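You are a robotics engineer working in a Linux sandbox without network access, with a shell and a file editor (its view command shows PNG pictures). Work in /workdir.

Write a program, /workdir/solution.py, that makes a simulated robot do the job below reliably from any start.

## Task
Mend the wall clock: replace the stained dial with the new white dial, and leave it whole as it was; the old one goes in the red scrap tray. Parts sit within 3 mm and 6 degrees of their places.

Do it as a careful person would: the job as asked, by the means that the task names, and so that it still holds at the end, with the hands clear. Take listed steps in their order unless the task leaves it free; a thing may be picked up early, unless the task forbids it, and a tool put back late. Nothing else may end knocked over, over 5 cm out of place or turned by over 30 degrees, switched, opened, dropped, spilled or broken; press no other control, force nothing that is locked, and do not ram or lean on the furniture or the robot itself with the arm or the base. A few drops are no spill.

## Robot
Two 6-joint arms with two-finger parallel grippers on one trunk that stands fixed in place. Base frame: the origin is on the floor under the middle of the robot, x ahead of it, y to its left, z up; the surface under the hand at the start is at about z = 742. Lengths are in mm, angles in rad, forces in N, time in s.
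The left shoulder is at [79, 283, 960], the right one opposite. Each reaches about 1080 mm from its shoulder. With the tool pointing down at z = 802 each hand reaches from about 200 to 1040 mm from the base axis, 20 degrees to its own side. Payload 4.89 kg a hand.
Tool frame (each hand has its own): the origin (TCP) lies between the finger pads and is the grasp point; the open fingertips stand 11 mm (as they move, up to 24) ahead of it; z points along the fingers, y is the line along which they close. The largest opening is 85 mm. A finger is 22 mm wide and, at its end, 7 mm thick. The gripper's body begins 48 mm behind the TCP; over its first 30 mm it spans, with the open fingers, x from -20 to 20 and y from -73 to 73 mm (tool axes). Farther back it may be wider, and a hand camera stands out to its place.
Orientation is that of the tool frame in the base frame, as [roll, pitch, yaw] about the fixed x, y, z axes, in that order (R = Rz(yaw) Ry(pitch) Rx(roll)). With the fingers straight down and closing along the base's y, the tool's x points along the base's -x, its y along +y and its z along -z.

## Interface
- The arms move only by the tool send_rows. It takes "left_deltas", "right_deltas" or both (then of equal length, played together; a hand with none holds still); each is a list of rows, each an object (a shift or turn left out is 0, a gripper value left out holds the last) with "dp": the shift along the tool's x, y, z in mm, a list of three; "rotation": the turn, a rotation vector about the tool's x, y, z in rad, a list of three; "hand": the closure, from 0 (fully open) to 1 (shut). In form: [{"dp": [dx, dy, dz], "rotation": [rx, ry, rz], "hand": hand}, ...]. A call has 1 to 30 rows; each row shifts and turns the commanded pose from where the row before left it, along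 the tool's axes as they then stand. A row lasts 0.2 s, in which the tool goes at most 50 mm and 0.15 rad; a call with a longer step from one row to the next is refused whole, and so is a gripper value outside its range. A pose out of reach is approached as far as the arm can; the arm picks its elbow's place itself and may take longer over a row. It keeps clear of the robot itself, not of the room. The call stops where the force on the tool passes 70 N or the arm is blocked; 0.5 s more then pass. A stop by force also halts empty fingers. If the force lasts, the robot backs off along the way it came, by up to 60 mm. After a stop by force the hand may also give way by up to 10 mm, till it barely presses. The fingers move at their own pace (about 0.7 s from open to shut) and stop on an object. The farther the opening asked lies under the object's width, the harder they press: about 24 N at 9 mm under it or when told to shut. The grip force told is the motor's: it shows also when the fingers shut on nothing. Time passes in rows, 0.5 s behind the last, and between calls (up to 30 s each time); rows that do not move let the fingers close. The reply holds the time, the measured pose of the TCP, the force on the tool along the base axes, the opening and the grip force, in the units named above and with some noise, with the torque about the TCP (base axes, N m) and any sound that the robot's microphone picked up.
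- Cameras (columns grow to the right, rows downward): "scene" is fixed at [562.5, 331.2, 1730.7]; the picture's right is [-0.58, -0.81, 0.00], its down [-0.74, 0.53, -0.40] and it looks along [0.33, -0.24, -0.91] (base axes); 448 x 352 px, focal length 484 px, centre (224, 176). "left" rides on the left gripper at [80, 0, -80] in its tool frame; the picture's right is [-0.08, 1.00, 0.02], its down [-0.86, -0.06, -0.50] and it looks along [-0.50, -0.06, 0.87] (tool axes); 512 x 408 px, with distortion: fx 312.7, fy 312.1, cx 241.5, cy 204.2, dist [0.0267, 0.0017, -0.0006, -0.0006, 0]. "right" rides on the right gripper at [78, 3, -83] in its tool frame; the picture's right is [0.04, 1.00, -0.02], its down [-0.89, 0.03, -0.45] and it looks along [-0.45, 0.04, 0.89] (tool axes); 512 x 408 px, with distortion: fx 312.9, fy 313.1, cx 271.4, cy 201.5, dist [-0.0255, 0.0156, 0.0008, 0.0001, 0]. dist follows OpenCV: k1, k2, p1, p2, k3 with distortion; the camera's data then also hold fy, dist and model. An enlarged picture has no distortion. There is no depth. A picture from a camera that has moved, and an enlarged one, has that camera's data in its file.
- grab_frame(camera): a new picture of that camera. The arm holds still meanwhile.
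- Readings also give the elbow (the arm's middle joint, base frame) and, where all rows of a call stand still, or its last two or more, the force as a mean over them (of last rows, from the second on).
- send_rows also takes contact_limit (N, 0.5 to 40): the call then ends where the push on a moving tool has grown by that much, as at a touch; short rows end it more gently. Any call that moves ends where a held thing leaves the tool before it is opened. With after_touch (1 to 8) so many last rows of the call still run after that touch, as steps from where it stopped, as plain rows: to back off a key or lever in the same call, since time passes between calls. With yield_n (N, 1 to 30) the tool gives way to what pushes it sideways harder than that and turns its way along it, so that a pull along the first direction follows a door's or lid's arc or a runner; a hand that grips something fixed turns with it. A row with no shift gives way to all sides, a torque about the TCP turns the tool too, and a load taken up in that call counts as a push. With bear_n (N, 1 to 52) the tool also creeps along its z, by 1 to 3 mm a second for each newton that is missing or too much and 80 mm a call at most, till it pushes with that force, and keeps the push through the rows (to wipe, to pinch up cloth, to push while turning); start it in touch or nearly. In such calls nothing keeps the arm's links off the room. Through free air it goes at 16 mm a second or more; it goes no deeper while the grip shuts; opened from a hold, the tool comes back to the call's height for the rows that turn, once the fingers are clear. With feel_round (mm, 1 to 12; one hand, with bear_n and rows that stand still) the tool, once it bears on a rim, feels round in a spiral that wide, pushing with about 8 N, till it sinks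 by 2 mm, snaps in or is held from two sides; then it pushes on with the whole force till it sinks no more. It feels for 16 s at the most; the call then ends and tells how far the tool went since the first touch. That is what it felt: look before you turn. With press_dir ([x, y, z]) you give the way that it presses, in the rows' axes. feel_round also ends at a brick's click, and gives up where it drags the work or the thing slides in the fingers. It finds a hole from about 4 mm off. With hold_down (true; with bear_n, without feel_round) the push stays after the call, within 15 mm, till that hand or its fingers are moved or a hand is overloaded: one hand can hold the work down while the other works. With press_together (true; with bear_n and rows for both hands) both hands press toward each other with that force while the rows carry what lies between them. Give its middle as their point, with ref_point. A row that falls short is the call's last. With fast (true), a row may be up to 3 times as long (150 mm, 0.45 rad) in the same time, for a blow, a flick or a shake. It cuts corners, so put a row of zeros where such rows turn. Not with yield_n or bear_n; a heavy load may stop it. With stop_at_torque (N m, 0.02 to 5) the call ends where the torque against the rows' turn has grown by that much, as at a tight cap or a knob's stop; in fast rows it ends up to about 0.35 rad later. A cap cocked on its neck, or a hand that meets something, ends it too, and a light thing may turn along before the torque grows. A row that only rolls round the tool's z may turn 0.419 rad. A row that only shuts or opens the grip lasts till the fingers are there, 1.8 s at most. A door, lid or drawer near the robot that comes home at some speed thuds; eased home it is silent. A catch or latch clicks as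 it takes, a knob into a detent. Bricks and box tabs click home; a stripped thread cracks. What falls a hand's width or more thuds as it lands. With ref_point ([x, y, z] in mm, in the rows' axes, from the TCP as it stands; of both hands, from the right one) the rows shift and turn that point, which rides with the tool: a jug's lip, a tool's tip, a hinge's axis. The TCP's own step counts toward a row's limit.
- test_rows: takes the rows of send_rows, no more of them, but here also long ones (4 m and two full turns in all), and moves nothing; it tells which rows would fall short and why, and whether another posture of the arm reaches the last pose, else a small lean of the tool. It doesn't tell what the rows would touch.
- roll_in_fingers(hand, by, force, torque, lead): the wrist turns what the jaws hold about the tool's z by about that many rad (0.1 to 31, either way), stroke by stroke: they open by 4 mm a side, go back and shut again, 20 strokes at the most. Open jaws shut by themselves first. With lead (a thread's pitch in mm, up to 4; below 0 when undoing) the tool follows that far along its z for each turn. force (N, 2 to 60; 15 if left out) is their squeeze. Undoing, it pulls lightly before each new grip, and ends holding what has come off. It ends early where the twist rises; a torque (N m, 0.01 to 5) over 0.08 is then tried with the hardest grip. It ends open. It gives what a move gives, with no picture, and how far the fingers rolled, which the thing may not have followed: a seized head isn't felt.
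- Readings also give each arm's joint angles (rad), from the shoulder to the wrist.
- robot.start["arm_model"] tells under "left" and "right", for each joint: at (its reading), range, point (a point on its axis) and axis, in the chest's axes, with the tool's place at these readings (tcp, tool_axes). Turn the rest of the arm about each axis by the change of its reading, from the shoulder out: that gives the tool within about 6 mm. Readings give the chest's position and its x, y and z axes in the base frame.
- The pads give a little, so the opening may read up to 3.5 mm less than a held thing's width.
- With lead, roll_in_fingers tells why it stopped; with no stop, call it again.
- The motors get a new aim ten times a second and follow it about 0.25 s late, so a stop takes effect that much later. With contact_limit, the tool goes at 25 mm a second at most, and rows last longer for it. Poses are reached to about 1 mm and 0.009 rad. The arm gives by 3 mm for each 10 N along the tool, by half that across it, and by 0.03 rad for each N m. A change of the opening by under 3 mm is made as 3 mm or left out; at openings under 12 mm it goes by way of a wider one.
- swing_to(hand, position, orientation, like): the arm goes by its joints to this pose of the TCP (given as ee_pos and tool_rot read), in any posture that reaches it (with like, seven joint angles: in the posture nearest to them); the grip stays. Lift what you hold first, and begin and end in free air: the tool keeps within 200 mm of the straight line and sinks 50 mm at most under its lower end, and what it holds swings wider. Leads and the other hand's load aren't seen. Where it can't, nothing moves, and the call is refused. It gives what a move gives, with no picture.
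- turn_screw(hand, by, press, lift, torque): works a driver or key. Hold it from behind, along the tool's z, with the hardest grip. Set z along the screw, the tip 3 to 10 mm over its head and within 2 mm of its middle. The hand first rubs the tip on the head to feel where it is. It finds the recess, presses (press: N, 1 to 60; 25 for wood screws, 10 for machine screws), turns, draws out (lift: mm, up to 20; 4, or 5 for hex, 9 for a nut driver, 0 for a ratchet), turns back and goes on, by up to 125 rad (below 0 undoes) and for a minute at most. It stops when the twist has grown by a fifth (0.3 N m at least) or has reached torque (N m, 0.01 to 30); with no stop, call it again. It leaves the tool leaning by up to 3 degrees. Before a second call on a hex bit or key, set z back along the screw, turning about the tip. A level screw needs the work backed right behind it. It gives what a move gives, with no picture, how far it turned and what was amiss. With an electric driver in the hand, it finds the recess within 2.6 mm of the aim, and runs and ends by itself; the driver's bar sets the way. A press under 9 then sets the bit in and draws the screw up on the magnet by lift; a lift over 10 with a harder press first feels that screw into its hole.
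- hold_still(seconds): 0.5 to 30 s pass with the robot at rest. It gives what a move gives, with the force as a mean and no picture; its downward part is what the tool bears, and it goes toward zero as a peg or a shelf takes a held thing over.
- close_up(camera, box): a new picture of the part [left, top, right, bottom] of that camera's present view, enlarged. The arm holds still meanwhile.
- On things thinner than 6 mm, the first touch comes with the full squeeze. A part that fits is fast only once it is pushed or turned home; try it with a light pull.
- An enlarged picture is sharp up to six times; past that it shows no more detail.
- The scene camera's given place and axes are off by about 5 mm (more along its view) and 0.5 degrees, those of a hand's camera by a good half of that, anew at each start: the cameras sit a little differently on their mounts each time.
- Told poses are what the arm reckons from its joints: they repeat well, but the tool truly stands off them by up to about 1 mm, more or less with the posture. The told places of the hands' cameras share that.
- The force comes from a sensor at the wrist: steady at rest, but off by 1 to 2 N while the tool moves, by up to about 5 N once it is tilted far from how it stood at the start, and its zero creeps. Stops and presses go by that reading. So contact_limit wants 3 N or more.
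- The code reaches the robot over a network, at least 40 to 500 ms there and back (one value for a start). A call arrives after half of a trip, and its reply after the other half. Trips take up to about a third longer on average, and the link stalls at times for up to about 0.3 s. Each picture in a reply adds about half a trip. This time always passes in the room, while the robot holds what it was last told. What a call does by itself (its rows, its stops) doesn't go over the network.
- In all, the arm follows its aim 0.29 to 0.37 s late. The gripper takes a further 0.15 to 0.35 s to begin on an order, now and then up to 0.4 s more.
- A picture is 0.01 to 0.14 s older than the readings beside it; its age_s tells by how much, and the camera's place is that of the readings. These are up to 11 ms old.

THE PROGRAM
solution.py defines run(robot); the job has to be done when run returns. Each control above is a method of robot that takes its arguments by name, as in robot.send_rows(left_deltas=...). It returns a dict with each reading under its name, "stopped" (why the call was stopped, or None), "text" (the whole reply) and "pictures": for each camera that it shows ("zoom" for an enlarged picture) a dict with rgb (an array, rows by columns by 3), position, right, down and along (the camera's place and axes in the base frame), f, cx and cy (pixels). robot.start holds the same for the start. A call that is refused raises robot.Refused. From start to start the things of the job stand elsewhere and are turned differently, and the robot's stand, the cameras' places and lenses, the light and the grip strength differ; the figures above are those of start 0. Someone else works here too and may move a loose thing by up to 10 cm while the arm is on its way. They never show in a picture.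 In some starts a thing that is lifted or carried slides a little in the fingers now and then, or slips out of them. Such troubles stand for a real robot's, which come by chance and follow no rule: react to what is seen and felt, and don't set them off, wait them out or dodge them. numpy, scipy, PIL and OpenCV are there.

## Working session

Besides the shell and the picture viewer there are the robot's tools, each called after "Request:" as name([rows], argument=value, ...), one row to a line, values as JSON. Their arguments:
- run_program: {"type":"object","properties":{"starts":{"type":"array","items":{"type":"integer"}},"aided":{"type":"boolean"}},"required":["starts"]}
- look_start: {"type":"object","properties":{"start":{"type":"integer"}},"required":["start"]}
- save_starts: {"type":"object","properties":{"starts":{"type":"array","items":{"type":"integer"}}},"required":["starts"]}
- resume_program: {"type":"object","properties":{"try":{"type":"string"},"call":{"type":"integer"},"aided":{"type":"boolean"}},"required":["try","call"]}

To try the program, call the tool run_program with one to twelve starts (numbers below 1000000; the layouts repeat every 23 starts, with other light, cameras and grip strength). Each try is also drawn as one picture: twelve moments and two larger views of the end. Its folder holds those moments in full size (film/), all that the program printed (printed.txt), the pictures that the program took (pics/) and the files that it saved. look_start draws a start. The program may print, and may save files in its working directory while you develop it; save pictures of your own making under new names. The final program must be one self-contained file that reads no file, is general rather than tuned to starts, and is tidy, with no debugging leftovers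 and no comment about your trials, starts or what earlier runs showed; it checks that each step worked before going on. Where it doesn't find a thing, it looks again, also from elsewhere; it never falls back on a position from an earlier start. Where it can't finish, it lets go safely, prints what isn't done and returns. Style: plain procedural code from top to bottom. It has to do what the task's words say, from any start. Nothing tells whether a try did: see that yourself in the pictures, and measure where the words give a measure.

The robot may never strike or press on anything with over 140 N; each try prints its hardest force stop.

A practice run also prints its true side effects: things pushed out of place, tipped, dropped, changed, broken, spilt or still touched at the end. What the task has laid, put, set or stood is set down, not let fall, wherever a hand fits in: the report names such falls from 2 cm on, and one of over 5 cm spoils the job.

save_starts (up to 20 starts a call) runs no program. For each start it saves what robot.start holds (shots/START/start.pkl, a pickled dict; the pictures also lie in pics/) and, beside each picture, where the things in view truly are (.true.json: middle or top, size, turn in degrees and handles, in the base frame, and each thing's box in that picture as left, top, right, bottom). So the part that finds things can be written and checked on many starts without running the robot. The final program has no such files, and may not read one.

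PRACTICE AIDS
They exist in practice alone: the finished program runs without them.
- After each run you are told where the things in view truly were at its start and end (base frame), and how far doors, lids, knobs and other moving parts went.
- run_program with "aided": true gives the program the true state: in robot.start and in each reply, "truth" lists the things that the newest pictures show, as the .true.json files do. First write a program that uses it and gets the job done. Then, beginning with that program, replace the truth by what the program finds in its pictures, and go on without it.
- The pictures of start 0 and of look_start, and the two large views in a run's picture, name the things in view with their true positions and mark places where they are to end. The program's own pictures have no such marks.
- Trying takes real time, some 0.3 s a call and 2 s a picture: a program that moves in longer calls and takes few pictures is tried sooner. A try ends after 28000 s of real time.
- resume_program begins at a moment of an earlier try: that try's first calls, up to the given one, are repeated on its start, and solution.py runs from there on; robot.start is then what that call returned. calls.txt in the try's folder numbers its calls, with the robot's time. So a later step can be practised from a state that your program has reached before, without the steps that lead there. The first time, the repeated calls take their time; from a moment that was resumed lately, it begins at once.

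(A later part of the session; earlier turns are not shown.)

```bash
cd /workdir && cat src/40_map.py src/50_motion.py
```

```text
# ---------------------------------------------------------------- a map of the bench

CELL = 4.0
MAP_CORNER = np.array([340.0, -700.0])
MAP_CELLS = MAP_CORNER + CELL * np.moveaxis(np.indices((230, 420)), 0, -1)


def map_plane(z):
    return np.dstack([MAP_CELLS, np.full(MAP_CELLS.shape[:2], z)])


def map_value(layer, points):
    index = np.clip(np.round((points[..., :2] - MAP_CORNER) / CELL).astype(int), 0, np.subtract(layer.shape[:2], 1))
    return layer[index[..., 0], index[..., 1]]


def disc(radius):
    count = int(radius / CELL)
    return np.hypot(*np.mgrid[-count:count + 1, -count:count + 1]) <= radius / CELL


def off_colour(w, view, bench):
    """How each cell differs from the bench's colour (two hues and brightness; 1 is much), and which are in view."""
    colours, seen = flatten(view, map_plane(w.bench))
    red, green, blue = np.moveaxis(np.log(cv2.GaussianBlur(colours, (0, 0), 0.6) + 8), 2, 0)
    tone = np.dstack([(red - green) / 0.10, (blue - green) / 0.18, (red + green) / 0.7])
    x, y = np.moveaxis(MAP_CELLS - place_of(w.pose["case"])[:2], 2, 0) / 400
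    near = seen & bench & (np.hypot(x, y) > 0.3) & (np.abs(x + 0.1) < 0.35) & (np.abs(y) < 1)
    if near.sum() < 500:
        return tone * 0, seen & False
    tone -= np.median(tone[near], axis=0)
    terms = np.dstack([x * 0 + 1, x, y, x * y, y * y])
    shading = 0
    for _ in range(5):
        plain = seen & bench & (np.abs(tone - shading).max(2) < 0.7)
        shading = terms @ np.linalg.solve(terms[plain].T @ terms[plain] + 50 * np.eye(5), terms[plain].T @ tone[plain])
    return tone - shading, seen


def strongest_border(tones, middles, inward, extent):
    """Of lines through `middles` with normals `inward`, the one where the bench's colour ends most clearly."""
    points = middles[:, None] + extent[:, None] * np.cross(UP, inward)[:, None]
    inside, outside = points + 8 * inward[:, None], points - 8 * inward[:, None]
    total = 0
    for tone, seen in tones:
        weight = map_value(seen, inside) * map_value(seen, outside) * map_value(np.exp(-(tone ** 2).sum(2) / 4), inside)
        change = np.clip(map_value(tone, outside) - map_value(tone, inside), -2, 2)
        total = total + np.linalg.norm((weight[..., None] * change).sum(1), axis=1)
    best = total.argmax()
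    return inward[best], inward[best] @ middles[best]


def inside_border(border, points):
    return points[..., :2] @ border[0][:2] - border[1]


def map_bench(w, views):
    """Find the bench's front edge, its end at the wall, and what else stands on it."""
    clock = place_of(w.pose["case"])
    tones = [off_colour(w, view, np.abs(MAP_CELLS[..., 0] - clock[0]) < 170) for view in views]
    lines = grid(np.arange(115, 440, 3), np.radians(np.arange(-24, 24.1, 0.75)))
    w.front = strongest_border(tones, clock - lines[:, :1] * heading(lines[:, 1]), heading(lines[:, 1]), np.arange(-480, 420, 12))
    left, distances = np.cross(UP, w.front[0]), np.arange(300, 850, 3)[:, None]
    w.wall = strongest_border(tones, clock + distances * left, np.tile(-left, (len(distances), 1)),
                              np.arange(10 - inside_border(w.front, clock), 330, 6))
    bench = np.minimum(inside_border(w.front, MAP_CELLS), inside_border(w.wall, MAP_CELLS)) > 8
    votes = np.zeros(bench.shape)
    for view in views:
        tone, seen = off_colour(w, view, bench)
        other = ndimage.binary_closing((np.abs(tone).max(2) > 1) & seen & bench, disc(6))
        votes += seen * np.where(ndimage.binary_fill_holes(other), 1.0, -0.9)
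    w.clutter = np.zeros(bench.shape)
    other = (votes > 0) & ~ndimage.binary_dilation(terrain(w) > w.bench, disc(14))
    w.clutter = np.maximum(50.0 * ndimage.binary_opening(other, disc(16)), 280.0 * ndimage.binary_opening(other, disc(56)))


def bulk_of(w, name, poses):
    """A part's cylinders at these poses: the middles of their bases, their radii and their heights."""
    x, radii, heights = np.array(BULK[name], float).T * w.scale
    return apply(poses, np.outer(x, [1, 0, 0])), radii, heights


def terrain(w, without=()):
    """The height of whatever stands on each cell, but for the named things."""
    heights = w.bench + w.clutter
    for name, pose in w.pose.items():
        if name in without:
            continue
        if name == "tray":
            covered = (np.abs(apply(inverse(pose), map_plane(0))[..., :2]) < w.tray_size / 2 + 4).all(2)
            heights = np.maximum(heights, covered * (w.bench + TRAY_RIM))
            continue
        for middle, radius, height in zip(*bulk_of(w, name, pose)):
            covered = np.linalg.norm(MAP_CELLS - middle[:2], axis=2) < radius + 3
            heights = np.maximum(heights, covered * (middle[2] + max(0, height * pose[2, 2]) + radius * np.sin(tilt_of(pose))))
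    return heights


def parking_places(w, name, turns, count=60):
    """Free places on the bench to set a part down, with a cost for each."""
    room = CELL * ndimage.distance_transform_edt(terrain(w, [name]) <= w.bench)
    spots = grid(MAP_CELLS[::3, 0, 0], MAP_CELLS[0, ::3, 1], [w.bench], yaw_of(w.pose[name]) + np.array(turns))
    poses = level(spots[:, :3], spots[:, 3])
    middles, radii, _ = bulk_of(w, name, poses)
    gap = (map_value(room, middles) - radii).min(1)
    front, wall = inside_border(w.front, spots), inside_border(w.wall, spots)
    reach = np.min([np.linalg.norm(spots[:, :2] - w.shoulder[hand][:2], axis=1)
                    for hand in (HANDS if name in DIALS else [w.main])], axis=0)
    costs = (apart(poses, w.pose["case"]) / 200 + np.maximum(0, (55 if name in SMALL else 30) - gap) / 15
             + np.maximum(0, 95 - front) / 20 + np.maximum(0, reach - 860) / 30 + np.maximum(0, 240 - wall) / 60)
    costs[(gap < 6) | (front < 45) | (wall < radii[0] + 40)] = np.inf
    for spot in w.bad_spots:
        costs[apart(poses, spot) < 40] = np.inf
    chosen = []
    while len(chosen) < count and np.isfinite(costs.min()):
        best = costs.argmin()
        chosen.append((poses[best], costs[best]))
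        costs[(apart(poses, poses[best]) < 30) & (spots[:, 3] == spots[best, 3])] = np.inf
    if not chosen:
        raise Setback(f"there is no room on the bench for the {name}")
    return tuple(map(np.array, zip(*chosen)))


# ---------------------------------------------------------------- moving the arms

TOOL_LENGTH, WRIST_LINK, WRIST_OFFSET = 242.0, 100.0, 134.0
LONGEST_SPAN, WIDEST_ROLL = 806.0, 2.95
SIDE = {"left": 1, "right": -1}
FINGERS_DOWN = frame(turn=(np.pi, 0, 0))


def posture(w, hand, tools):
    """For tool poses: how far the arm stretches, the last joint's angle, and where the forearm ends."""
    x, z = tools[..., :3, 0], tools[..., :3, 2]
    wrist = place_of(tools) - TOOL_LENGTH * z - w.shoulder[hand]
    offset = SIDE[hand] * WRIST_OFFSET
    pan = np.arctan2(wrist[..., 1], wrist[..., 0]) + np.arcsin(np.clip(offset / np.hypot(wrist[..., 0], wrist[..., 1]), -1, 1))
    across = heading(pan + np.pi / 2)
    link = unit(np.cross(z, across))
    forearm_end = wrist - WRIST_LINK * link + offset * across
    roll = np.arctan2((np.cross(x, link) * z).sum(-1), -(link * x).sum(-1))
    return np.linalg.norm(forearm_end, axis=-1), roll, forearm_end + w.shoulder[hand]


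def gripper_points(gap):
    """Points on the outside of the fingers, the gripper's body and its camera, in the tool frame."""
    half, tip = gap / 2, tip_length(gap)
    points = np.vstack([grid((-11, 0, 11), (half, half + 7), (tip,)), grid((-8, 8), (half + 13,), (tip - 5,)),
                        grid((-19, 19), (half + 4, half + 30), (tip - 44,)), grid((-20, 20), (0, 30, 60 + gap / 7), (-50,)),
                        grid((-42, 42), (-30, 30), (-80,)), grid((62, 84, 106), (-24, 0, 24), (-68,))])
    return np.vstack([points, points * [1, -1, 1]])


def strain(w, hand, tools, gap=None, heights=None):
    """A cost for each tool pose: infinite where it is out of reach, too near the wall or into the terrain."""
    span, roll, forearm_end = posture(w, hand, tools)
    room = np.minimum(inside_border(w.wall, forearm_end) - 80, inside_border(w.wall, place_of(tools)) - 125)
    costs = np.maximum(0, span - 775) / 25 + np.abs(roll) / 8 + np.maximum(0, np.abs(roll) - 2.5) * 4 + np.maximum(0, 30 - room) / 20
    good = (span < LONGEST_SPAN) & (span > 330) & (np.abs(roll) < WIDEST_ROLL) & (room > 0)
    if heights is not None:
        points = apply(tools[good], gripper_points(gap))
        good[good] = (points[..., 2] > map_value(heights, points) - 1).all(-1)
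    return np.where(good, costs, np.inf)


def send(w, hand, rows, **limits):
    w.now = w.robot.send_rows(**{hand + "_deltas": rows}, **limits)
    w.heard += " ".join(row for row in w.now["text"].splitlines() if row.startswith("heard"))
    if w.now["stopped"]:
        w.aim[hand] = tool_pose(w, hand)
    return w.now["stopped"]


def follow(w, hand, poses, step, gap=None, **limits):
    """Take the tool through poses at `step` mm a row. Returns why it stopped short, if it did."""
    poses = np.array([w.aim[hand], *poses])
    legs = inverse(poses[:-1]) @ poses[1:]
    shifts, turns = place_of(legs), turn_of(legs)
    lengths = np.r_[0, np.cumsum(np.maximum(np.linalg.norm(shifts, axis=1) / step, np.linalg.norm(turns, axis=1) / 0.12) + 1e-9)]
    progress = np.interp(np.linspace(0, lengths[-1], int(np.ceil(lengths[-1])) + 1), lengths, np.arange(len(poses)))
    leg = np.minimum(progress.astype(int), len(legs) - 1)
    path = poses[leg] @ frame((progress - leg)[:, None] * shifts[leg], (progress - leg)[:, None] * turns[leg])
    rows = [{"dp": place_of(row).tolist(), "rotation": turn_of(row).tolist()} for row in inverse(path[:-1]) @ path[1:]]
    if gap is not None:
        rows[0]["hand"] = 1 - gap / 85
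        rows += [{}] * (5 - len(rows))
    for first in range(0, len(rows), 29):
        if send(w, hand, rows[first:first + 29] + [{}], **limits):
            return w.now["stopped"]
    w.aim[hand] = poses[-1]
    if np.linalg.norm(place_of(poses[-1]) - w.now[hand + "_ee_pos"]) > 20:
        w.aim[hand] = tool_pose(w, hand)
        return "the arm fell short"
    return None


def move(w, hand, poses, step, gap=None, **limits):
    stopped = follow(w, hand, poses, step, gap, **limits)
    if stopped:
        raise Setback(stopped)


def settle(w, hand, goal):
    """Take out what the arm misses its aim by."""
    for _ in range(3):
        miss = inverse(goal) @ tool_pose(w, hand)
        if np.linalg.norm(place_of(miss)) < 0.45 and np.linalg.norm(turn_of(miss)) < 0.007:
            return
        w.aim[hand] = goal @ frame(0.8 * place_of(miss), 0.6 * turn_of(miss))
        move(w, hand, [goal], 2)


def set_gap(w, hand, gap):
    send(w, hand, [{"hand": 1 - gap / 85}, {}])
    return w.now[hand + "_finger_gap"]


def route(w, hand, goal, gap):
    """Poses from here to the goal that keep the tool and its load over the terrain and the arm within its range."""
    start = w.aim[hand]
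    progress = np.linspace(0, 1, 60)[:, None]
    swing = wrap(yaw_of(goal) - yaw_of(start))
    ways = []
    for turn in (swing, swing - np.copysign(2 * np.pi, swing)):
        lean = turn_of(inverse(level((0, 0, 0), turn) @ start) @ goal)
        way = frame(turn=progress * turn * UP) @ start @ frame(turn=progress * lean)
        way[:, :3, 3] = place_of(start) + progress * (place_of(goal) - place_of(start))
        ways.append(way)
    way = min(ways, key=lambda poses: np.abs(np.diff(posture(w, hand, poses)[1])).sum())
    points = gripper_points(gap)
    if w.held:
        middles, radii, _ = bulk_of(w, w.held, np.eye(4))
        spokes = np.vstack([share * heading(np.arange(0, 6.28, 0.15)) for share in np.linspace(0.1, 1, 7)])
        points = np.vstack([points] + [apply(inverse(w.grip), middle + radius * spokes) for middle, radius in zip(middles, radii)])
    heights = np.maximum(ndimage.maximum_filter(terrain(w, [w.held]), footprint=disc(14)), w.bench + 25)
    for _ in range(4):
        swept = apply(way, points)
        needed = way[:, 2, 3] + np.maximum(0, (map_value(heights, swept) + 14 - swept[..., 2]).max(1))
        distance = apart(way, start) + 60 * np.abs(np.unwrap(yaw_of(way)) - yaw_of(start))
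        way[:, 2, 3] = (needed - 0.7 * np.maximum(0, np.abs(distance[:, None] - distance) - 15)).max(1)
        excess = np.maximum(0, posture(w, hand, way)[0] - LONGEST_SPAN)
        way[:, :2, 3] -= excess[:, None] * unit(way[:, :2, 3] - w.shoulder[hand][:2])
    return [*way, goal]


def rest_pose(w, hand):
    return level((430, 270 * SIDE[hand], BENCH_ABOUT + 320), np.pi) @ FINGERS_DOWN


def rest(w, hand):
    if apart(w.aim[hand], rest_pose(w, hand)) > 5:
        way = route(w, hand, rest_pose(w, hand), w.now[hand + "_finger_gap"])
        move(w, hand, way, 45)


def travel(w, hand, goal, gap=None):
    """Go to a pose in free air, with the other arm out of the way."""
    rest(w, HANDS[1 - HANDS.index(hand)])
    way = route(w, hand, goal, max(gap or 0, w.now[hand + "_finger_gap"]))
    if way[0][2, 3] > w.aim[hand][2, 3] + 8:
        move(w, hand, way[:1], 15)
    move(w, hand, way, 24 if w.held else 40, gap)


def go_and_see(w, hand, point, distance, yaw=None, lean=0.0, wide=True):
    """Take a hand's camera to where it sees a point from this far, and look."""
    choices = grid(np.radians(np.arange(0, 360, 15)), (-0.6, -0.4, -0.2, 0, 0.2, 0.4), (distance, distance + 40, distance + 90))
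    tools = level(point, choices[:, 0]) @ FINGERS_DOWN @ frame(turn=np.outer(choices[:, 1], [0, 1, 0]))
    tools = tools @ frame(-place_of(w.mount[hand]) - np.outer(choices[:, 2], unit(np.array([-0.4, 0, 1]))))
    wanted = yaw_of(w.aim[hand]) if yaw is None else yaw
    costs = (strain(w, hand, tools, 85, terrain(w) + 25) + np.abs(wrap(choices[:, 0] - wanted)) * (0.3 if yaw is None else 2)
             + 2 * np.abs(choices[:, 1] - lean) + (choices[:, 2] - distance) / 50)
    if not np.isfinite(costs.min()):
        raise Setback(f"the {hand} camera cannot get to see {np.round(point)}")
    travel(w, hand, tools[costs.argmin()], 85)
    return look(w, hand)
```

```bash
cd /workdir && cat src/60_find.py
```

```text
# ---------------------------------------------------------------- finding things

FLAT = [3, 3, 0.5, 0, 0, 0.1]
FREE = [3, 3, 3, 0.04, 0.04, 0.1]
GOOD_MARK = 0.5


def set_clock(w, pose):
    change = pose @ inverse(w.pose["case"])
    for name in ["case"] + w.stack:
        w.pose[name] = change @ w.pose[name]


def spot_clock(w, view):
    """Find the clock and its rough size in a picture from afar."""
    eye = place_of(view.pose)
    rise = eye[2] - w.bench
    seeds = scatter(level((820, 100, w.bench)), 520, 6, heights=(-0.05 * rise, 0, 0.05 * rise))
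    pose, mark = search(w, view, clock_shape(w), seeds, 6, [4, 4, 0.025 * rise, 0, 0, 0])
    if mark < 0.42:
        return False
    ratio = rise / (eye[2] - pose[2, 3])
    w.scale *= ratio
    w.pose["case"] = level(eye + ratio * (place_of(pose) - eye))
    w.pose.update({name: seat_of(w, name) for name in w.stack})
    return True


def survey_clock(w):
    """Measure the clock's pose and size, the bench's height and the main hand's camera, from several sides."""
    shape, top = clock_shape(w), 50 * UP * w.scale
    sighted = target = place_of(w.pose["case"]) + top
    outward = np.arctan2(*(target - w.shoulder[w.main])[1::-1])
    views, rays = [], []
    for turn, lean, distance in ((0, 0, 230), (1.3, -0.4, 200), (0, -0.4, 200), (-1.5, 0.2, 200), (-0.7, 0, 260), (0.7, 0, 260)):
        view = go_and_see(w, w.main, target, distance, outward + np.pi + turn, lean)
        pose, mark = search(w, view, shape, scatter(level(target - top), 120, 4, heights=(-12, 0, 12)), 4, [3, 3, 6, 0, 0, 0])
        if mark > 0.42:
            if views and np.linalg.norm(place_of(pose) + top - target) > 25:
                views, rays = [], []
            target = place_of(pose) + top
            views.append(view)
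            rays.append(target - place_of(view.pose))
        if len(views) == 4:
            break
    if len(views) < 3:
        raise Setback("the clock was not seen well from near")
    eyes, rays = np.array([place_of(view.pose) for view in views]), np.array(rays)
    *middle, ratio = np.linalg.lstsq(np.c_[np.tile(np.eye(3), (len(views), 1)), -rays.ravel()], eyes.ravel(), rcond=None)[0]
    w.scale *= ratio
    foot = np.array(middle) - top * ratio
    noon, _ = max((read_noon(w, view, level(foot + 32 * UP * w.scale)) for view in views), key=lambda result: result[1])
    pose = level(foot, yaw_of(noon))

    def poses_at(x):
        cameras = [inverse(view.told @ w.tweak[w.main] @ frame(x[5:8], x[8:])) for view in views]
        clock = pose @ level(x[:3], x[3]) @ np.diag([w.scale + x[4]] * 3 + [1])
        return [camera @ clock for camera in cameras] + [camera @ view.tool for camera, view in zip(cameras, views)]

    x = fit([(view, shape) for view in views] + [finger_sight(view) for view in views], poses_at,
            [5, 5, 5, 0.05, 0.03, 2, 2, 2, 0.01, 0.01, 0.01], reach=2.5)
    w.tweak[w.main] = w.tweak[w.main] @ frame(x[5:8], x[8:])
    w.scale += x[4]
    w.pose["case"] = pose @ level(x[:3], x[3])
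    w.pose.update({name: seat_of(w, name) for name in w.stack})
    w.bench = w.pose["case"][2, 3]
    for view in views:
        view.pose = view.told @ w.tweak[w.main]
    if min(mark_of(w, view, shape, w.pose["case"]) for view in views) < GOOD_MARK:
        raise Setback("the pictures of the clock do not agree")


def align_scene_camera(w, view):
    """Shift the scene camera's place so that it sees the clock where it was measured."""
    seeds = scatter(w.pose["case"], 36, 4, heights=(-15, 0, 15))
    pose, mark = search(w, view, clock_shape(w), seeds, 4, [3, 3, 6, 0, 0, 0], tries=1)
    if mark > 0.42:
        view.pose = frame(place_of(w.pose["case"]) - place_of(pose)) @ view.pose
        w.tweak["scene"] = inverse(view.told) @ view.pose


def track_clock(w, views):
    """Update the clock's pose from these pictures, the first of them a wide one."""
    shape, pose = clock_shape(w), w.pose["case"]
    for reach, spacing, turns in ((6, 2, (0,)), (130, 4, (0,))):
        pose, mark = search(w, views[0], shape, scatter(w.pose["case"], reach, spacing, turns), spacing,
                            [2, 2, 0.1, 0, 0, 0.01], tries=1 + reach // 50)
        if mark > 0.42:
            break
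    else:
        return False
    if apart(pose, w.pose["case"]) > 3:
        turned = scatter(pose, 0, 1, np.arange(-0.8, 0.8, 0.01))
        pose = turned[np.argmax([mark_of(w, views[0], shape, each) for each in turned])]
    pose[2, 3] = w.bench
    set_clock(w, refine(w, views, shape, pose, [1, 1, 0.1, 0, 0, 0.01]))
    return True


def red_footprint(w, view, points):
    """For points on the bench: 1 where the red tray may stand, -1 where it does not, 0 where that is hidden."""
    red, other = True, False
    for height in (TRAY_FLOOR, TRAY_RIM):
        colours, seen = flatten(view, points + height * UP)
        colours = cv2.GaussianBlur(colours, (0, 0), 0.8) + 4
        paleness = colours[..., 1] / colours[..., 0]
        reddish = (paleness < min(0.62, 0.8 * np.percentile(paleness[seen], 70) if seen.any() else 0)) & (colours[..., 2] > 0.62 * colours[..., 1])
        red, other = red & reddish & seen, other | (~reddish & seen)
    return red.astype(np.float32) - other


def spot_tray(w, view):
    red = ndimage.binary_opening(ndimage.binary_fill_holes(red_footprint(w, view, map_plane(w.bench)) > 0), disc(8))
    labels, count = ndimage.label(red)
    if not count:
        return False
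    cells = MAP_CELLS[labels == 1 + np.bincount(labels.ravel())[1:].argmax()]
    middle, size, degrees = cv2.minAreaRect(cells.astype(np.float32))
    if min(size) < 130 * w.scale or max(size) > 260 or len(cells) * CELL ** 2 < 0.9 * size[0] * size[1]:
        return False
    w.pose["tray"], w.tray_size = level((*middle, w.bench), np.radians(degrees)), np.array(size)
    return True


def track_tray(w, view):
    """Update the tray's pose from a picture that shows part of it."""
    steps = np.arange(-260, 261, 2.0)
    shifts = grid(steps, steps, [0]).reshape(len(steps), -1, 3)
    results = []
    for turn in np.radians(np.arange(-45, 46, 2.5)):
        pose = w.pose["tray"] @ level((0, 0, 0), turn)
        footprint = red_footprint(w, view, apply(pose, shifts))
        cover = ndimage.uniform_filter(footprint, 2 * np.round(w.tray_size / 4 - 0.5) + 1, mode="constant")
        merit = cover - 1e-4 * np.linalg.norm(shifts, axis=2) - 0.02 * abs(turn)
        results.append((merit.max(), pose @ frame(shifts.reshape(-1, 3)[merit.argmax()])))
    merit, pose = max(results, key=lambda result: result[0])
    if merit > 0.08:
        w.pose["tray"] = pose
    return merit > 0.08


def is_white(w, view, pose):
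    """Whether the dial at this pose has the white face."""
    colours, seen = flatten(view, apply(pose, (np.arange(12, 30, 2)[:, None, None] * heading(np.arange(0, 6.28, 0.2)) + 3 * UP) * w.scale))
    return seen.any() and np.median(colours[seen][:, 2] / (colours[seen][:, 0] + 1)) > 0.68


def finish_dial(w, view, name, pose, spread):
    """A dial's pose with its 12 read off the numerals, or None if this is not that dial."""
    pose, match = read_noon(w, view, pose)
    if match < 0.3 or is_white(w, view, pose) != (name == "white dial"):
        return None
    return refine(w, [view], DIAL, pose, spread)


def spot_white_dial(w, camera):
    """Find the white dial: enlarge the palest round patches in a camera's picture till one shows its face."""
    colours, seen = flatten(w.last_view[camera], map_plane(w.bench + 6))
    pale, seen = np.log(colours[..., 2] + 10) * seen, seen.astype(np.float32)
    inner, around = (cv2.filter2D(np.dstack([pale, seen]), -1, kernel / kernel.sum()) for kernel in
                     (disc(52), disc(96) & ~np.pad(disc(76), 5)))
    merit = (inner[..., 0] / (inner[..., 1] + 1e-3) - around[..., 0] / (around[..., 1] + 1e-3)) * (inner[..., 1] > 0.7) * (around[..., 1] > 0.3)
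    merit[np.linalg.norm(MAP_CELLS - place_of(w.pose["case"])[:2], axis=2) < 150] = 0
    for _ in range(3):
        spot = level((*MAP_CELLS.reshape(-1, 2)[merit.argmax()], w.bench))
        merit[np.linalg.norm(MAP_CELLS - place_of(spot)[:2], axis=2) < 80] = 0
        view = look_closely(w, camera, apply(spot, grid((-75, 75), (-75, 75), [0])))
        pose, mark = search(w, view, DIAL, scatter(spot, 24, 2), 2, [3, 3, 5, 0, 0, 0])
        pose = finish_dial(w, view, "white dial", pose, FLAT) if mark > 0.4 else None
        if pose is not None:
            w.pose["white dial"] = level((*pose[:2, 3], w.bench), yaw_of(pose))
            return True
    return False


def corners_of(w, name, pose, margin):
    middles, radii, heights = bulk_of(w, name, np.eye(4))
    return apply(pose, grid((-radii[0] - margin, (middles[:, 0] + radii).max()), (-radii[0] - margin, radii[0] + margin), (0, heights[0])))


def find_lying(w, hand, view, name):
    """Update the pose of a loose part from a wide picture, near its last place or farther off."""
    last, shape = w.pose[name], SHAPES[name]
    spacing = 2 if name in SMALL else 3
    on_bench = level((*last[:2, 3], w.bench), yaw_of(last))
    for start, reach, turn in ((last, 14, 0.2), (on_bench, 130, 0.8), (on_bench, 200, 3.1)):
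        turns = np.arange(-turn, turn + 0.01, 0.2) if name in POINTERS else (0,)
        pose, mark = search(w, view, shape, scatter(start, reach, spacing, turns), spacing, FLAT[:5] + [0.1 * (name in POINTERS)])
        if mark < 0.42:
            continue
        near = view
        if name in SMALL:
            near = look_closely(w, hand, corners_of(w, name, pose, 8))
            pose = refine(w, [near], shape, pose, FLAT[:5] + [0.1 * (name in POINTERS)])
        elif name in DIALS:
            pose = finish_dial(w, view, name, pose, FLAT)
        if pose is not None and mark_of(w, near, shape, pose) > GOOD_MARK:
            w.pose[name] = pose
            return True
    return False


def locate(w, hand, name):
    """Find a part or the tray: from where the hand is, then from other places."""
    def found(view):
        if name == "tray":
            return track_tray(w, view)
        return track_clock(w, [view]) if name in ["case"] + w.stack else find_lying(w, hand, view, name)

    if found(look(w, hand)):
        return
    spot = np.array([*w.pose[name][:2, 3], w.bench])
    for distance, yaw in ((280, np.pi), (260, np.pi / 2), (260, -np.pi / 2), (380, np.pi)):
        if found(go_and_see(w, hand, spot, distance, yaw)):
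            return
    raise Setback(f"the {name} was not found")


def measure_grip(w, view):
    """Update how the held part sits in the fingers."""
    name, pose = w.held, view.tool @ inverse(w.grip)
    axis = w.grip[2, :3]
    pivot = view.tool @ frame((0, 0, 19), (0, np.arctan2(axis[0], axis[2]), 0))
    if name in SMALL:
        turns = np.arange(-0.3, 0.31, 0.1) if name in POINTERS else [0]
        slips = grid(np.arange(-9, 9.1, 1.5), [0], np.arange(-6, 6.1, 2), [0], np.arange(-0.6, 0.61, 0.15), turns)
        spacing, spread = 1.5, [1.5, 0.4, 1.5, 0.01, 0.1, 0.1 * (name in POINTERS)]
    else:
        slips = grid(np.arange(-12, 13, 4), [0], (-4, 0, 4), (-0.08, 0, 0.08), np.arange(-0.6, 0.61, 0.075), (-0.06, 0, 0.06))
        spacing, spread = 3, [2, 1, 2, 0.04, 0.05, 0.04]
    seeds = pivot @ frame(slips[:, :3], slips[:, 3:]) @ inverse(pivot) @ pose
    found, mark = search(w, view, SHAPES[name], seeds, spacing, spread, pivot)
    if name in DIALS:
        found = finish_dial(w, view, name, found, FREE)
    elif name not in POINTERS:
        found = found @ level((0, 0, 0), yaw_of(inverse(found) @ pose))
    if found is None or mark < 0.42:
        raise Setback(f"the {name} is not to be seen in the fingers")
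    w.pose[name], w.grip = found, inverse(found) @ view.tool


def take_stock(w):
    """Find the clock, the white dial and the tray, and map the bench."""
    first = {hand: make_view(w, hand, w.robot.start["pictures"][hand]) for hand in HANDS}
    for hand in HANDS:
        move(w, hand, [rest_pose(w, hand)], 40, 85)
    for hand in HANDS:
        align_to_fingers(w, hand, [first[hand], look(w, hand)])
    if not any(spot_clock(w, look(w, camera)) for camera in ("scene", *HANDS)):
        raise Setback("the clock was not found")
    w.main = min(HANDS, key=lambda hand: np.linalg.norm(place_of(w.pose["case"]) - w.shoulder[hand]))
    map_bench(w, [*w.last_view.values(), *first.values()])
    survey_clock(w)
    rest(w, w.main)
    align_scene_camera(w, look(w, "scene"))
    views = [w.last_view["scene"], *first.values(), *(look(w, hand) for hand in HANDS)]
    for name in ("tray", "white dial"):
        for camera, aside in (("scene", 0), ("left", 280), ("right", -280), ("left", 0), ("right", -450)):
            if camera in HANDS:
                go_and_see(w, camera, place_of(w.pose["case"]) + [40, aside, 0], 420, np.pi)
            if spot_tray(w, w.last_view[camera]) if name == "tray" else spot_white_dial(w, camera):
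                break
        else:
            raise Setback(f"the {name} was not found")
    map_bench(w, views)
```

```bash
cd /workdir && cat src/70_task.py
```

```text
# ---------------------------------------------------------------- handling parts

WALL_FLARE = 0.195
WIDTH = {"bezel": 25.0, "cap": 16.0, "hour hand": 18.0, "minute hand": 18.0, "stained dial": 3.0, "white dial": 3.0}


def opening(w, name):
    return 13.0 if name in DIALS else WIDTH[name] * w.scale + 14


def pinches(places, yaws, rolls, leans, depth):
    """Tool poses whose pads, however they lean, are centred on `places` and reach `depth` below them."""
    side, slant = np.where(leans < 0, -1.0, 1.0), np.maximum(np.abs(leans), 1e-6)
    ahead = np.minimum(21 * np.cos(slant) - np.maximum(0, depth - 21 * np.sin(slant)) * np.tan(slant), depth / np.tan(slant))
    low_corner = np.c_[-side * (ahead - depth * np.tan(slant)) / 2, 0 * side, np.full(len(side), -depth)]
    return (level(places, yaws) @ frame(turn=np.outer(rolls, [1, 0, 0])) @ frame(low_corner) @ FINGERS_DOWN
            @ frame(turn=np.outer(leans, [0, 1, 0])) @ frame(np.outer(side, [10.5, 0, 0])))


def grips_for(w, name):
    """The ways to hold a part, as tool poses in its frame, with a cost for each."""
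    s = w.scale
    if name in SMALL:
        askew = (0, -0.35, 0.35) if name in POINTERS else np.arange(-2, 4) * np.pi / 6
        end, askew, leans = grid((0, np.pi), askew, (0, -0.15, 0.15, -0.3, 0.3)).T
        top = (10 if name in POINTERS else 11) * s
        grips = pinches(top * UP, end + askew, 0 * leans, leans, top - 1.6)
        costs = 6 * np.abs(leans) + 2.0 * (askew != 0) + 0.6 * (end == 0)
    else:
        leans = [0] if name == "bezel" else (-0.3, -0.15, 0, 0.2, 0.4, 0.6, 0.8)
        where, side, leans = grid(np.radians(np.arange(30, 331, 10)), (-1, 1), leans).T
        radius, top, depth, flare = (73.2, 30, 11, 0) if name == "bezel" else (63.4, 16, 13 * s - 1.5, WALL_FLARE)
        grips = pinches((radius * heading(where) + top * UP) * s, where + side * np.pi / 2, side * flare, leans, depth)
        costs = 1.5 * leans ** 2 + 2 * np.maximum(0, -leans)
    return grips @ frame((0, 0, -tip_length(WIDTH[name] * s))), costs


def tray_places(w, grips):
    """Poses of the old dial in the tray that leave room for its tab and the outer finger: by turn and by grip."""
    turns = level((0, 0, 0), np.radians(np.arange(0, 360, 10)))[:, None]
    dial = np.vstack([65 * heading(np.radians(np.arange(0, 360, 10))), grid([75], (-6, 6), [0])]) * w.scale
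    finger = apply(grips, grid((-11, 11), (-20, 20), (0, 20)))
    points = apply(turns, np.concatenate([np.tile(dial, (len(grips), 1, 1)), finger], 1))[..., :2]
    room = (w.tray_size - 2 * TRAY_WALL - np.ptp(points, axis=2)).min(-1) / 2
    middles = np.concatenate([-(points.min(2) + points.max(2)) / 2, np.full(room.shape + (1,), TRAY_FLOOR)], -1)
    return w.pose["tray"] @ frame(middles) @ turns, np.maximum(0, min(12, room.max()) - room) / 3


def places_for(w, name, goal, grips):
    """The part's possible poses at a goal ("clock", "tray" or "bench"), by place and by grip, and their costs."""
    if goal == "tray":
        return tray_places(w, grips)
    if goal == "clock":
        poses, costs = seat_of(w, name)[None], np.zeros(1)
    else:
        poses, costs = parking_places(w, name, (0, -0.8, 0.8), 150)
        costs = costs + np.abs(wrap(yaw_of(poses) - yaw_of(w.pose[name])))
    return np.repeat(poses[:, None], len(grips), 1), np.repeat(costs[:, None], len(grips), 1)


def reach_costs(w, hand, name, tools, among):
    """The cost of working at these tool poses and just above them; `among` is where the part is or goes."""
    near = {"clock": ["case"] + w.stack, "tray": ["tray"], "bench": []}[among]
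    return strain(w, hand, tools, opening(w, name), terrain(w, [name] + near)) / 2 + strain(w, hand, raised(tools, 60)) / 2


def whereabouts(w, name):
    if apart(w.pose[name], w.pose["case"]) < 80 * w.scale:
        return "clock"
    inside = np.abs(place_of(inverse(w.pose["tray"]) @ w.pose[name])[:2]) < w.tray_size / 2
    return "tray" if inside.all() else "bench"


def plan_move(w, name, goal):
    """Choose the hand, the grip and the place for taking a part to its goal.

    Where no grip serves both ends, the plan leads to a place on the bench from which one does."""
    grips, grip_costs = grips_for(w, name)
    hands = HANDS if name in DIALS else [w.main]
    places, place_costs = places_for(w, name, goal, grips)
    taking = {hand: grip_costs + (hand != w.main) + reach_costs(w, hand, name, w.pose[name] @ grips, whereabouts(w, name))
              for hand in HANDS}
    leaving = {hand: place_costs + reach_costs(w, hand, name, places @ grips, goal) for hand in hands}
    plans = []
    for hand in hands:
        costs = taking[hand] + leaving[hand]
        place, grip = np.unravel_index(costs.argmin(), costs.shape)
        plans.append((costs.min(), hand, grips[grip], goal, places[place, grip]))
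    if min(plan[0] for plan in plans) > (5 if name in DIALS else 1e6):
        stops, stop_costs = parking_places(w, name, np.radians(np.arange(0, 360, 30)), 600)
        there = {hand: reach_costs(w, hand, name, stops[:, None] @ grips, "bench") for hand in HANDS}
        onward = np.min([(there[hand] + grip_costs + (hand != w.main) + leaving[hand].min(0)).min(1) for hand in hands], axis=0)
        for hand in HANDS:
            costs = 2 + taking[hand] + there[hand] + (stop_costs + np.minimum(onward, 30))[:, None]
            place, grip = np.unravel_index(costs.argmin(), costs.shape)
            plans.append((costs.min(), hand, grips[grip], "bench", stops[place]))
    cost, *plan = min(plans, key=lambda each: each[0])
    if not np.isfinite(cost):
        raise Setback(f"no grip takes the {name} to the {goal}")
    return plan


def holding(w, hand):
    gap = w.now[hand + "_finger_gap"]
    return 0.7 < gap < 8 if w.held in DIALS else abs(gap - WIDTH[w.held] * w.scale) < 4


def pick_up(w, name, goal):
    """Take a part and lift it clear. Returns the hand, and the goal and place that the grip was chosen for."""
    for _ in range(4):
        hand, grip, next_goal, place = plan_move(w, name, goal)
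        expected = w.pose[name] @ grip
        travel(w, hand, raised(expected, 55), opening(w, name) + (16 if name in SMALL else 0))
        locate(w, hand, name)
        tool = w.pose[name] @ grip
        if apart(tool, w.aim[hand]) < 15 and np.linalg.norm(turn_of(inverse(tool) @ w.aim[hand])) < 0.15 and np.isfinite(strain(w, hand, tool)):
            break
    else:
        raise Setback(f"the {name} was never where it had been seen")
    move(w, hand, [raised(tool, 45), raised(tool, 20)], 10, opening(w, name))
    settle(w, hand, raised(tool, 20))
    if follow(w, hand, [tool], 4, contact_limit=5) and w.now[hand + "_ee_pos"][2] > tool[2, 3] + 2.5:
        raise Setback(f"the fingers met something above the {name}")
    w.held, w.heard = name, ""
    set_gap(w, hand, 0)
    w.grip = inverse(w.pose[name]) @ tool_pose(w, hand)
    if not holding(w, hand):
        w.held = None
        set_gap(w, hand, opening(w, name))
        raise Setback(f"the fingers missed the {name}")
    if name in w.stack:
        move(w, hand, [raised(w.aim[hand], 7)], 0.7)
        if name in ("bezel", "cap") and "pop" not in w.heard:
            print("no pop")
        w.stack.remove(name)
        move(w, hand, [raised(tool, w.bench + 63 * w.scale + 8 - w.pose[name][2, 3])], 4)
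    else:
        move(w, hand, [raised(w.aim[hand], 20)], 5)
    return hand, next_goal, place


def hover_height(w, name, goal, place):
    """How far over its place a part is held for the last look."""
    if goal == "clock":
        return w.bench + 63 * w.scale + 24 - place[2, 3]
    return 45.0


def line_up(w, hand, goal, place):
    """Bring the held part over its place, checking both by sight. Returns the place as it now is."""
    name = w.held
    for _ in range(5):
        above = raised(place, hover_height(w, name, goal, place)) @ w.grip
        if not np.isfinite(strain(w, hand, place @ w.grip)):
            raise Setback(f"the {name} cannot be put there as it is held")
        travel(w, hand, above)
        views = [look(w, hand)]
        if name in SMALL:
            points = corners_of(w, name, views[0].tool @ inverse(w.grip), 10)
            if goal == "clock":
                points = np.vstack([points, apply(w.pose["case"], grid((-10, 10), (-10, 10), (45, 63)) * w.scale)])
            views.append(look_closely(w, hand, points))
        measure_grip(w, views[-1])
        views = [behind(w, view, name) for view in views]
        if goal == "clock":
            if not track_clock(w, views):
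                raise Setback("the clock is not where it was")
            place = seat_of(w, name)
        elif goal == "tray":
            before = w.pose["tray"]
            if not track_tray(w, views[0]):
                raise Setback("the tray is not where it was")
            place = w.pose["tray"] @ inverse(before) @ place
        change = inverse(above) @ raised(place, hover_height(w, name, goal, place)) @ w.grip
        if np.linalg.norm(place_of(change)) < 8 and np.linalg.norm(turn_of(change)) < 0.15:
            return place
    raise Setback(f"the {name} could not be lined up with its place")


def height_over(w, hand, tool):
    return w.now[hand + "_ee_pos"][2] - tool[2, 3]


def let_go(w, hand):
    name = w.held
    w.pose[name] = tool_pose(w, hand) @ inverse(w.grip)
    set_gap(w, hand, opening(w, name))
    w.held = None
    clear = w.aim[hand] @ frame((0, 0, -12))
    move(w, hand, [clear, raised(clear, 43)], 7)


def set_down(w, hand, place):
    """Lower the held part till it stands on the bench or in the tray, and let go."""
    name, tool = w.held, place @ w.grip
    move(w, hand, [raised(tool, 40)], 6)
    touched = follow(w, hand, [raised(tool, 4)], 4, contact_limit=4) or follow(w, hand, [raised(tool, -5)], 0.8, contact_limit=3)
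    if not touched or not holding(w, hand) or height_over(w, hand, tool) > 4:
        w.bad_spots.append(place)
        raise Setback(f"the {name} did not come to stand at the right height")
    let_go(w, hand)
    w.pose[name] = level((*w.pose[name][:2, 3], place[2, 3]), yaw_of(w.pose[name]))
    locate(w, hand, name)


def seat_error(w, name):
    """How far a part is off its seat: sideways, in height, in tilt and in turn."""
    off = inverse(seat_of(w, name)) @ w.pose[name]
    return np.array([np.hypot(*off[:2, 3]), abs(off[2, 3]), tilt_of(off), abs(yaw_of(off))])


def inspect(w, hand, name):
    """Measure how the part last put on sits on the clock."""
    views = [look(w, hand)]
    if name in SMALL:
        views.append(look_closely(w, hand, corners_of(w, name, seat_of(w, name), 14)))
    if not track_clock(w, views):
        raise Setback("the clock is not where it was")
    shape = clock_shape(w, name)
    if name in SMALL:
        seeds = scatter(seat_of(w, name), 0, 1, np.arange(-0.6, 0.61, 0.04) if name in POINTERS else (0,), np.arange(0, 9))
        pose, mark = search(w, views[-1], shape, seeds, 1, [0.1, 0.1, 1, 0.005, 0.005, 0.04 * (name in POINTERS)], tries=2)
    else:
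        pose, mark = search(w, views[0], shape, scatter(seat_of(w, name), 4, 2), 2, [1, 1, 2, 0.03, 0.03, 0], tries=1)
        pose = finish_dial(w, views[0], name, pose, FREE) if name in DIALS else pose
    if pose is None or mark < 0.35:
        w.stack.remove(name)
        raise Setback(f"the {name} is not to be seen on the clock")
    w.pose[name] = pose
    if (seat_error(w, name) > [2, 1.8, 0.035, 0.06]).any():
        raise Setback(f"the {name} does not sit true")


def mount(w, hand, place):
    """Lower the held part over the post onto its seat, press it home if it clicks on, and let go."""
    name, tool = w.held, place @ w.grip
    entry = 9 if name == "bezel" else w.bench + 63 * w.scale + 3 - place[2, 3]
    move(w, hand, [raised(tool, height_over(w, hand, tool) - 5)], 4)
    move(w, hand, [raised(tool, entry)], 4, contact_limit=6)
    settle(w, hand, raised(tool, entry))
    w.heard = ""
    if name in ("cap", "bezel"):
        follow(w, hand, [raised(tool, -6)], 0.8, contact_limit=14)
        if "click" not in w.heard:
            print("no click")
    else:
        if not follow(w, hand, [raised(tool, 2)], 1.6, contact_limit=7):
            follow(w, hand, [raised(tool, -1.5)], 0.5, contact_limit=3)
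    if not holding(w, hand) or height_over(w, hand, tool) > 2.5:
        raise Setback(f"the {name} did not go down to its seat")
    let_go(w, hand)
    w.pose[name] = seat_of(w, name)
    w.stack.append(name)
    inspect(w, hand, name)


def recover(w):
    """After a setback: lift the hands clear, and put down whatever is still held."""
    for hand in HANDS:
        w.aim[hand] = tool_pose(w, hand)
        if apart(w.aim[hand], rest_pose(w, hand)) < 5:
            continue
        if w.held and not holding(w, hand):
            w.pose[w.held] = w.aim[hand] @ inverse(w.grip)
            w.pose[w.held] = level((*w.pose[w.held][:2, 3], w.bench), yaw_of(w.pose[w.held]))
            w.held = None
        if w.held:
            places, costs = places_for(w, w.held, "bench", w.grip[None])
            costs = costs + reach_costs(w, hand, w.held, places @ w.grip, "bench")
            set_down(w, hand, line_up(w, hand, "bench", places[costs.argmin(), 0]))


def bring(w, name, goal):
    """Take a part to the "bench", the "tray" or its seat on the "clock", trying again after setbacks."""
    for _ in range(7):
        try:
            recover(w)
            hand, next_goal, place = pick_up(w, name, goal)
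            place = line_up(w, hand, next_goal, place)
            if next_goal == "clock":
                mount(w, hand, place)
            else:
                set_down(w, hand, place)
            if next_goal == goal and whereabouts(w, name) == goal:
                return
        except Setback as setback:
            print(f"{name}: {setback}")
    raise Setback(f"the {name} could not be brought to the {goal}")


def new_world(robot):
    """All that the program knows, as it stands before it has looked at anything."""
    start = robot.start
    w = SimpleNamespace(robot=robot, now=start, heard="", held=None, grip=None, bad_spots=[],
                        bench=BENCH_ABOUT, scale=1.0, pose={"case": np.eye(4)},
                        stack=["stained dial", "hour hand", "minute hand", "cap", "bezel"],
                        tweak={camera: np.eye(4) for camera in ("scene", *HANDS)}, mount={}, last_view={})
    w.pose.update({name: seat_of(w, name) for name in w.stack})
    w.aim = {hand: tool_pose(w, hand) for hand in HANDS}
    w.shoulder = {hand: np.add(start["chest position"], start["arm_model"][hand]["point"][0]) for hand in HANDS}
    return w


def run(robot):
    w = new_world(robot)
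    steps = [("bezel", "bench"), ("cap", "bench"), ("minute hand", "bench"), ("hour hand", "bench"),
             ("stained dial", "tray"), ("white dial", "clock"), ("hour hand", "clock"), ("minute hand", "clock"),
             ("cap", "clock"), ("bezel", "clock")]
    try:
        take_stock(w)
        while steps:
            bring(w, *steps[0])
            steps.pop(0)
    except (Setback, robot.Refused) as setback:
        print(f"Stopped: {setback}. Not done: " + ", ".join(f"{name} to the {goal}" for name, goal in steps))
    for hand in HANDS:
        rest(w, hand)
```

```bash
cd /workdir && ls runs/007_start0 runs/007_start0/pics | head -30; cat shots/0/pics/000_scene.true.json | head -c 2500; echo; cat dev/off.py tools/tile.py; nproc; free -g
```

```text
runs/007_start0:
calls.txt
film
film.png
log.txt
pics
printed.txt
solution.py
views.pkl

runs/007_start0/pics:
146_zoom.json
146_zoom.png
152_left.json
152_left.png
153_zoom.json
153_zoom.png
156_left.json
156_left.png
157_zoom.json
157_zoom.png
158_zoom.json
158_zoom.png
162_left.json
162_left.png
163_zoom.json
163_zoom.png
164_zoom.json
164_zoom.png
167_left.json
{"time_s": 0.0, "things": [{"name": "clock case", "centre": [869.0, 41.0, 775.0], "size": [209.0, 240.0, 66.0], "yaw": -99.0, "tilt": 0, "foot_top_z": [742.0, 808.0], "box": [201, 137, 299, 234]}, {"name": "white dial", "centre": [885.0, -181.0, 750.0], "size": [136.0, 146.0, 17.0], "yaw": 91.0, "tilt": 0, "foot_top_z": [742.0, 759.0], "box": [289, 96, 348, 150]}, {"name": "hour hand", "centre": [852.0, 30.0, 784.0], "size": [19.0, 47.0, 10.0], "yaw": 171.0, "tilt": 0, "foot_top_z": [778.0, 789.0], "box": [246, 174, 266, 186]}, {"name": "minute hand", "centre": [878.0, 40.0, 794.0], "size": [19.0, 66.0, 10.0], "yaw": -99.0, "tilt": 0, "foot_top_z": [789.0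, 799.0], "box": [238, 158, 256, 184]}, {"name": "brass hand cap", "centre": [854.0, 44.0, 808.0], "size": [17.0, 17.0, 16.0], "yaw": -99.0, "tilt": 0, "foot_top_z": [800.0, 816.0], "box": [247, 172, 255, 181]}, {"name": "cream bezel", "centre": [854.0, 44.0, 786.0], "size": [182.0, 182.0, 33.0], "yaw": -99.0, "tilt": 0, "foot_top_z": [769.0, 803.0], "box": [207, 140, 294, 224]}, {"name": "stained dial", "centre": [859.0, 43.0, 784.0], "size": [136.0, 146.0, 17.0], "yaw": -99.0, "tilt": 0, "foot_top_z": [775.0, 792.0], "box": [221, 152, 281, 206]}, {"name": "scrap", "top": [914.0, 304.0, 746.0], "size": [192.0, 158.0], "yaw": -104.0}, {"name": "red scrap tray", "centre": [914.0, 304.0, 755.0], "size": [198.0, 164.0, 26.0], "yaw": -104.0, "tilt": 0, "foot_top_z": [742.0, 768.0], "box": [76, 181, 190, 277]}, {"name": "green paint sample", "centre": [648.0, -467.0, 761.0], "size": [45.0, 45.0, 38.0], "yaw": -127.0, "tilt": 0, "foot_top_z": [742.0, 780.0]}]}
import sys,glob,pickle,json,time; sys.path[:0]=['/workdir/tools']
from tile import tile
for f in sorted(glob.glob('/workdir/src/*.py')): exec(compile(open(f).read(),f,'exec'))
np.set_printoptions(precision=2,suppress=True,linewidth=200)
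def shot(s):
    st=pickle.load(open(f'/workdir/shots/{s}/start.pkl','rb')); T={}
    for f in glob.glob(f'/workdir/shots/{s}/pics/*.true.json'):
        for t in json.load(open(f))['things']: T[t['name']]=t
    w=SimpleNamespace(now=st,tweak={c:np.eye(4) for c in('scene','left','right')},mount={},scale=1.0,pose={},stack=[],last_view={},bench=742.,held={})
    return w,{c:make_view(w,c,st['pictures'][c]) for c in('scene','left','right')},T
def draw(w,view,items,k=2):
    im=cv2.resize((view.rgb*(0.6+0.4*view.clear[...,None])+(1-view.clear[...,None])*[0,0,50]).astype(np.uint8),None,fx=k,fy=k)
    for shape,pose in items:
        M=to_camera(w,view,pose); e=outline(shape,place_of(inverse(M)))
        for u in np.clip(pixels(view,apply(M,e[:,:3])),-999,9999): cv2.circle(im,tuple(np.round((u*k+(k-1)/2)*16).astype(int).tolist()),26,(0,255,255),-1,cv2.LINE_AA,4)
    return im
import cv2,numpy as np
def tile(ims,cols,size=None,labels=None,out='/workdir/tmp/a.png'):
    if size is None: size=ims[0].shape[1::-1]
    ims=[cv2.resize(np.ascontiguousarray(i),size,interpolation=cv2.INTER_AREA) for i in ims]
    for k,i in enumerate(ims):
        if labels: cv2.putText(i,str(labels[k]),(2,13),0,0.45,(0,0,0),3); cv2.putText(i,str(labels[k]),(2,13),0,0.45,(255,255,0))
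    while len(ims)%cols: ims.append(ims[0]*0)
    cv2.imwrite(out,np.vstack([np.hstack(ims[i:i+cols]) for i in range(0,len(ims),cols)])[...,::-1])
2
               total        used        free      shared  buff/cache   available
Mem:               3           0           3           0           0           3
Swap:              0           0           0
```

```bash
cd /workdir && cat dev/lib0.py | head -60; head -5 runs/007_start0/calls.txt; cat runs/007_start0/pics/*.json | head -c 900
```

```text
import numpy as np, cv2, pickle
from scipy.spatial.transform import Rotation as Rot
np.set_printoptions(precision=2, suppress=True, linewidth=200)
S = {}
LOG=open('log.txt','w')
def print(*a):
    LOG.write(' '.join(map(str,a))+'\n'); LOG.flush()
def note(r):
    S.update({k: v for k, v in r.items() if k != 'pictures'})
    return r
def pose(h):
    return np.array(S[h+'_ee_pos'], float), Rot.from_euler('xyz', S[h+'_tool_rot']).as_matrix()
def U(a): return np.array([np.cos(a), np.sin(a), 0.])
UP = np.array([0, 0, 1.])
def axes(yaw, lean=0.):
    x = U(yaw); z = -UP
    return np.column_stack([x*np.cos(lean)-z*np.sin(lean), np.cross(z, x), z*np.cos(lean)+x*np.sin(lean)])
def rows_to(p0, R0, p, R, step, turn=0.14):
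    rv = Rot.from_matrix(R0.T@R).as_rotvec()
    n = max(1, int(np.ceil(max(np.linalg.norm(p-p0)/step, np.linalg.norm(rv)/turn))))
    rows = []
    for i in range(n):
        Ri = R0@Rot.from_rotvec(rv*i/n).as_matrix()
        rows.append({'dp': (Ri.T@(p-p0)/n).tolist(), 'rotation': (rv/n).tolist()})
    return rows
def show(h, tag=''):
    extra = [l for l in S['text'].split('\n') if not l.startswith(('left', 'right', 'chest', 'time','hardest','stops so'))]
    print(f"{tag} t={S['time']} {h} p={S[h+'_ee_pos']} F={S[h+'_force']} T={S[h+'_torque']} gap={S[h+'_finger_gap']} g={S[h+'_grasp_force']} {(S['stopped'] or '')[28:60]}", extra)
def move(robot, h, p, R=None, step=40, gap=None, tag='move', **kw):
    p0, R0 = pose(h)
    if R is None: R = R0
    rows = rows_to(p0, R0, np.array(p, float), R, step)
    if gap is not None: rows[0]['hand'] = float(np.clip(1-gap/85, 0, 1))
    for i in range(0, len(rows), 30):
        r = note(robot.send_rows(**{h+'_deltas': rows[i:i+30]}, **kw))
        if r['stopped']: break
    show(h, tag+f' ->{np.array(p)}')
    return r
def grip(robot, h, gap):
    r = note(robot.send_rows(**{h+'_deltas': [{'hand': float(np.clip(1-gap/85, 0, 1))}, {}, {}]}))
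    show(h, f'grip {gap}')
    return r
def truth(r): return {t['name']: t for t in r['truth']}
def ptruth(r, names=None):
    for n, t in truth(r).items():
        if 'centre' in t and (names is None or any(k in n for k in names)): print('   T', n, t['centre'], t['size'], t['yaw'], t['tilt'], t['foot_top_z'])
1 4.3 s send_rows
2 7.0 s send_rows
3 9.7 s send_rows
4 11.6 s send_rows
5 14.9 s send_rows
{"position": [718.7, -202.7, 825.7], "right": [-0.2293, -0.2845, -0.9308], "down": [-0.9346, 0.3316, 0.129], "along": [0.2719, 0.8995, -0.3419], "f": 465.6, "cx": 348.5, "cy": 292.5, "age_s": 0.029}{"position": [750.5, 47.4, 966.3], "right": [0.0875, 0.9959, -0.0219], "down": [0.8629, -0.0648, 0.5012], "along": [0.4978, -0.0627, -0.8651], "f": 312.7, "cx": 241.5, "cy": 204.2, "fy": 312.1, "dist": [0.0267, 0.0017, -0.0006, -0.0006, 0], "model": "radial", "age_s": 0.037}{"position": [750.5, 47.4, 966.3], "right": [0.0875, 0.9959, -0.0219], "down": [0.8629, -0.0648, 0.5012], "along": [0.4978, -0.0627, -0.8651], "f": 1623.6, "cx": 147.9, "cy": 190.9, "age_s": 0.047}{"position": [850.4, 149.9, 976.1], "right": [0.9966, -0.0792, -0.0215], "down": [-0.0577, -0.8631, 0.5019], "along": [-0.0582, -0.499, -0.8647], "f": 312.7, "cx": 241.5, "cy": 204.2, "fy": 312.1, "dist": [0.0267, 0.0017, -0.0006,
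```

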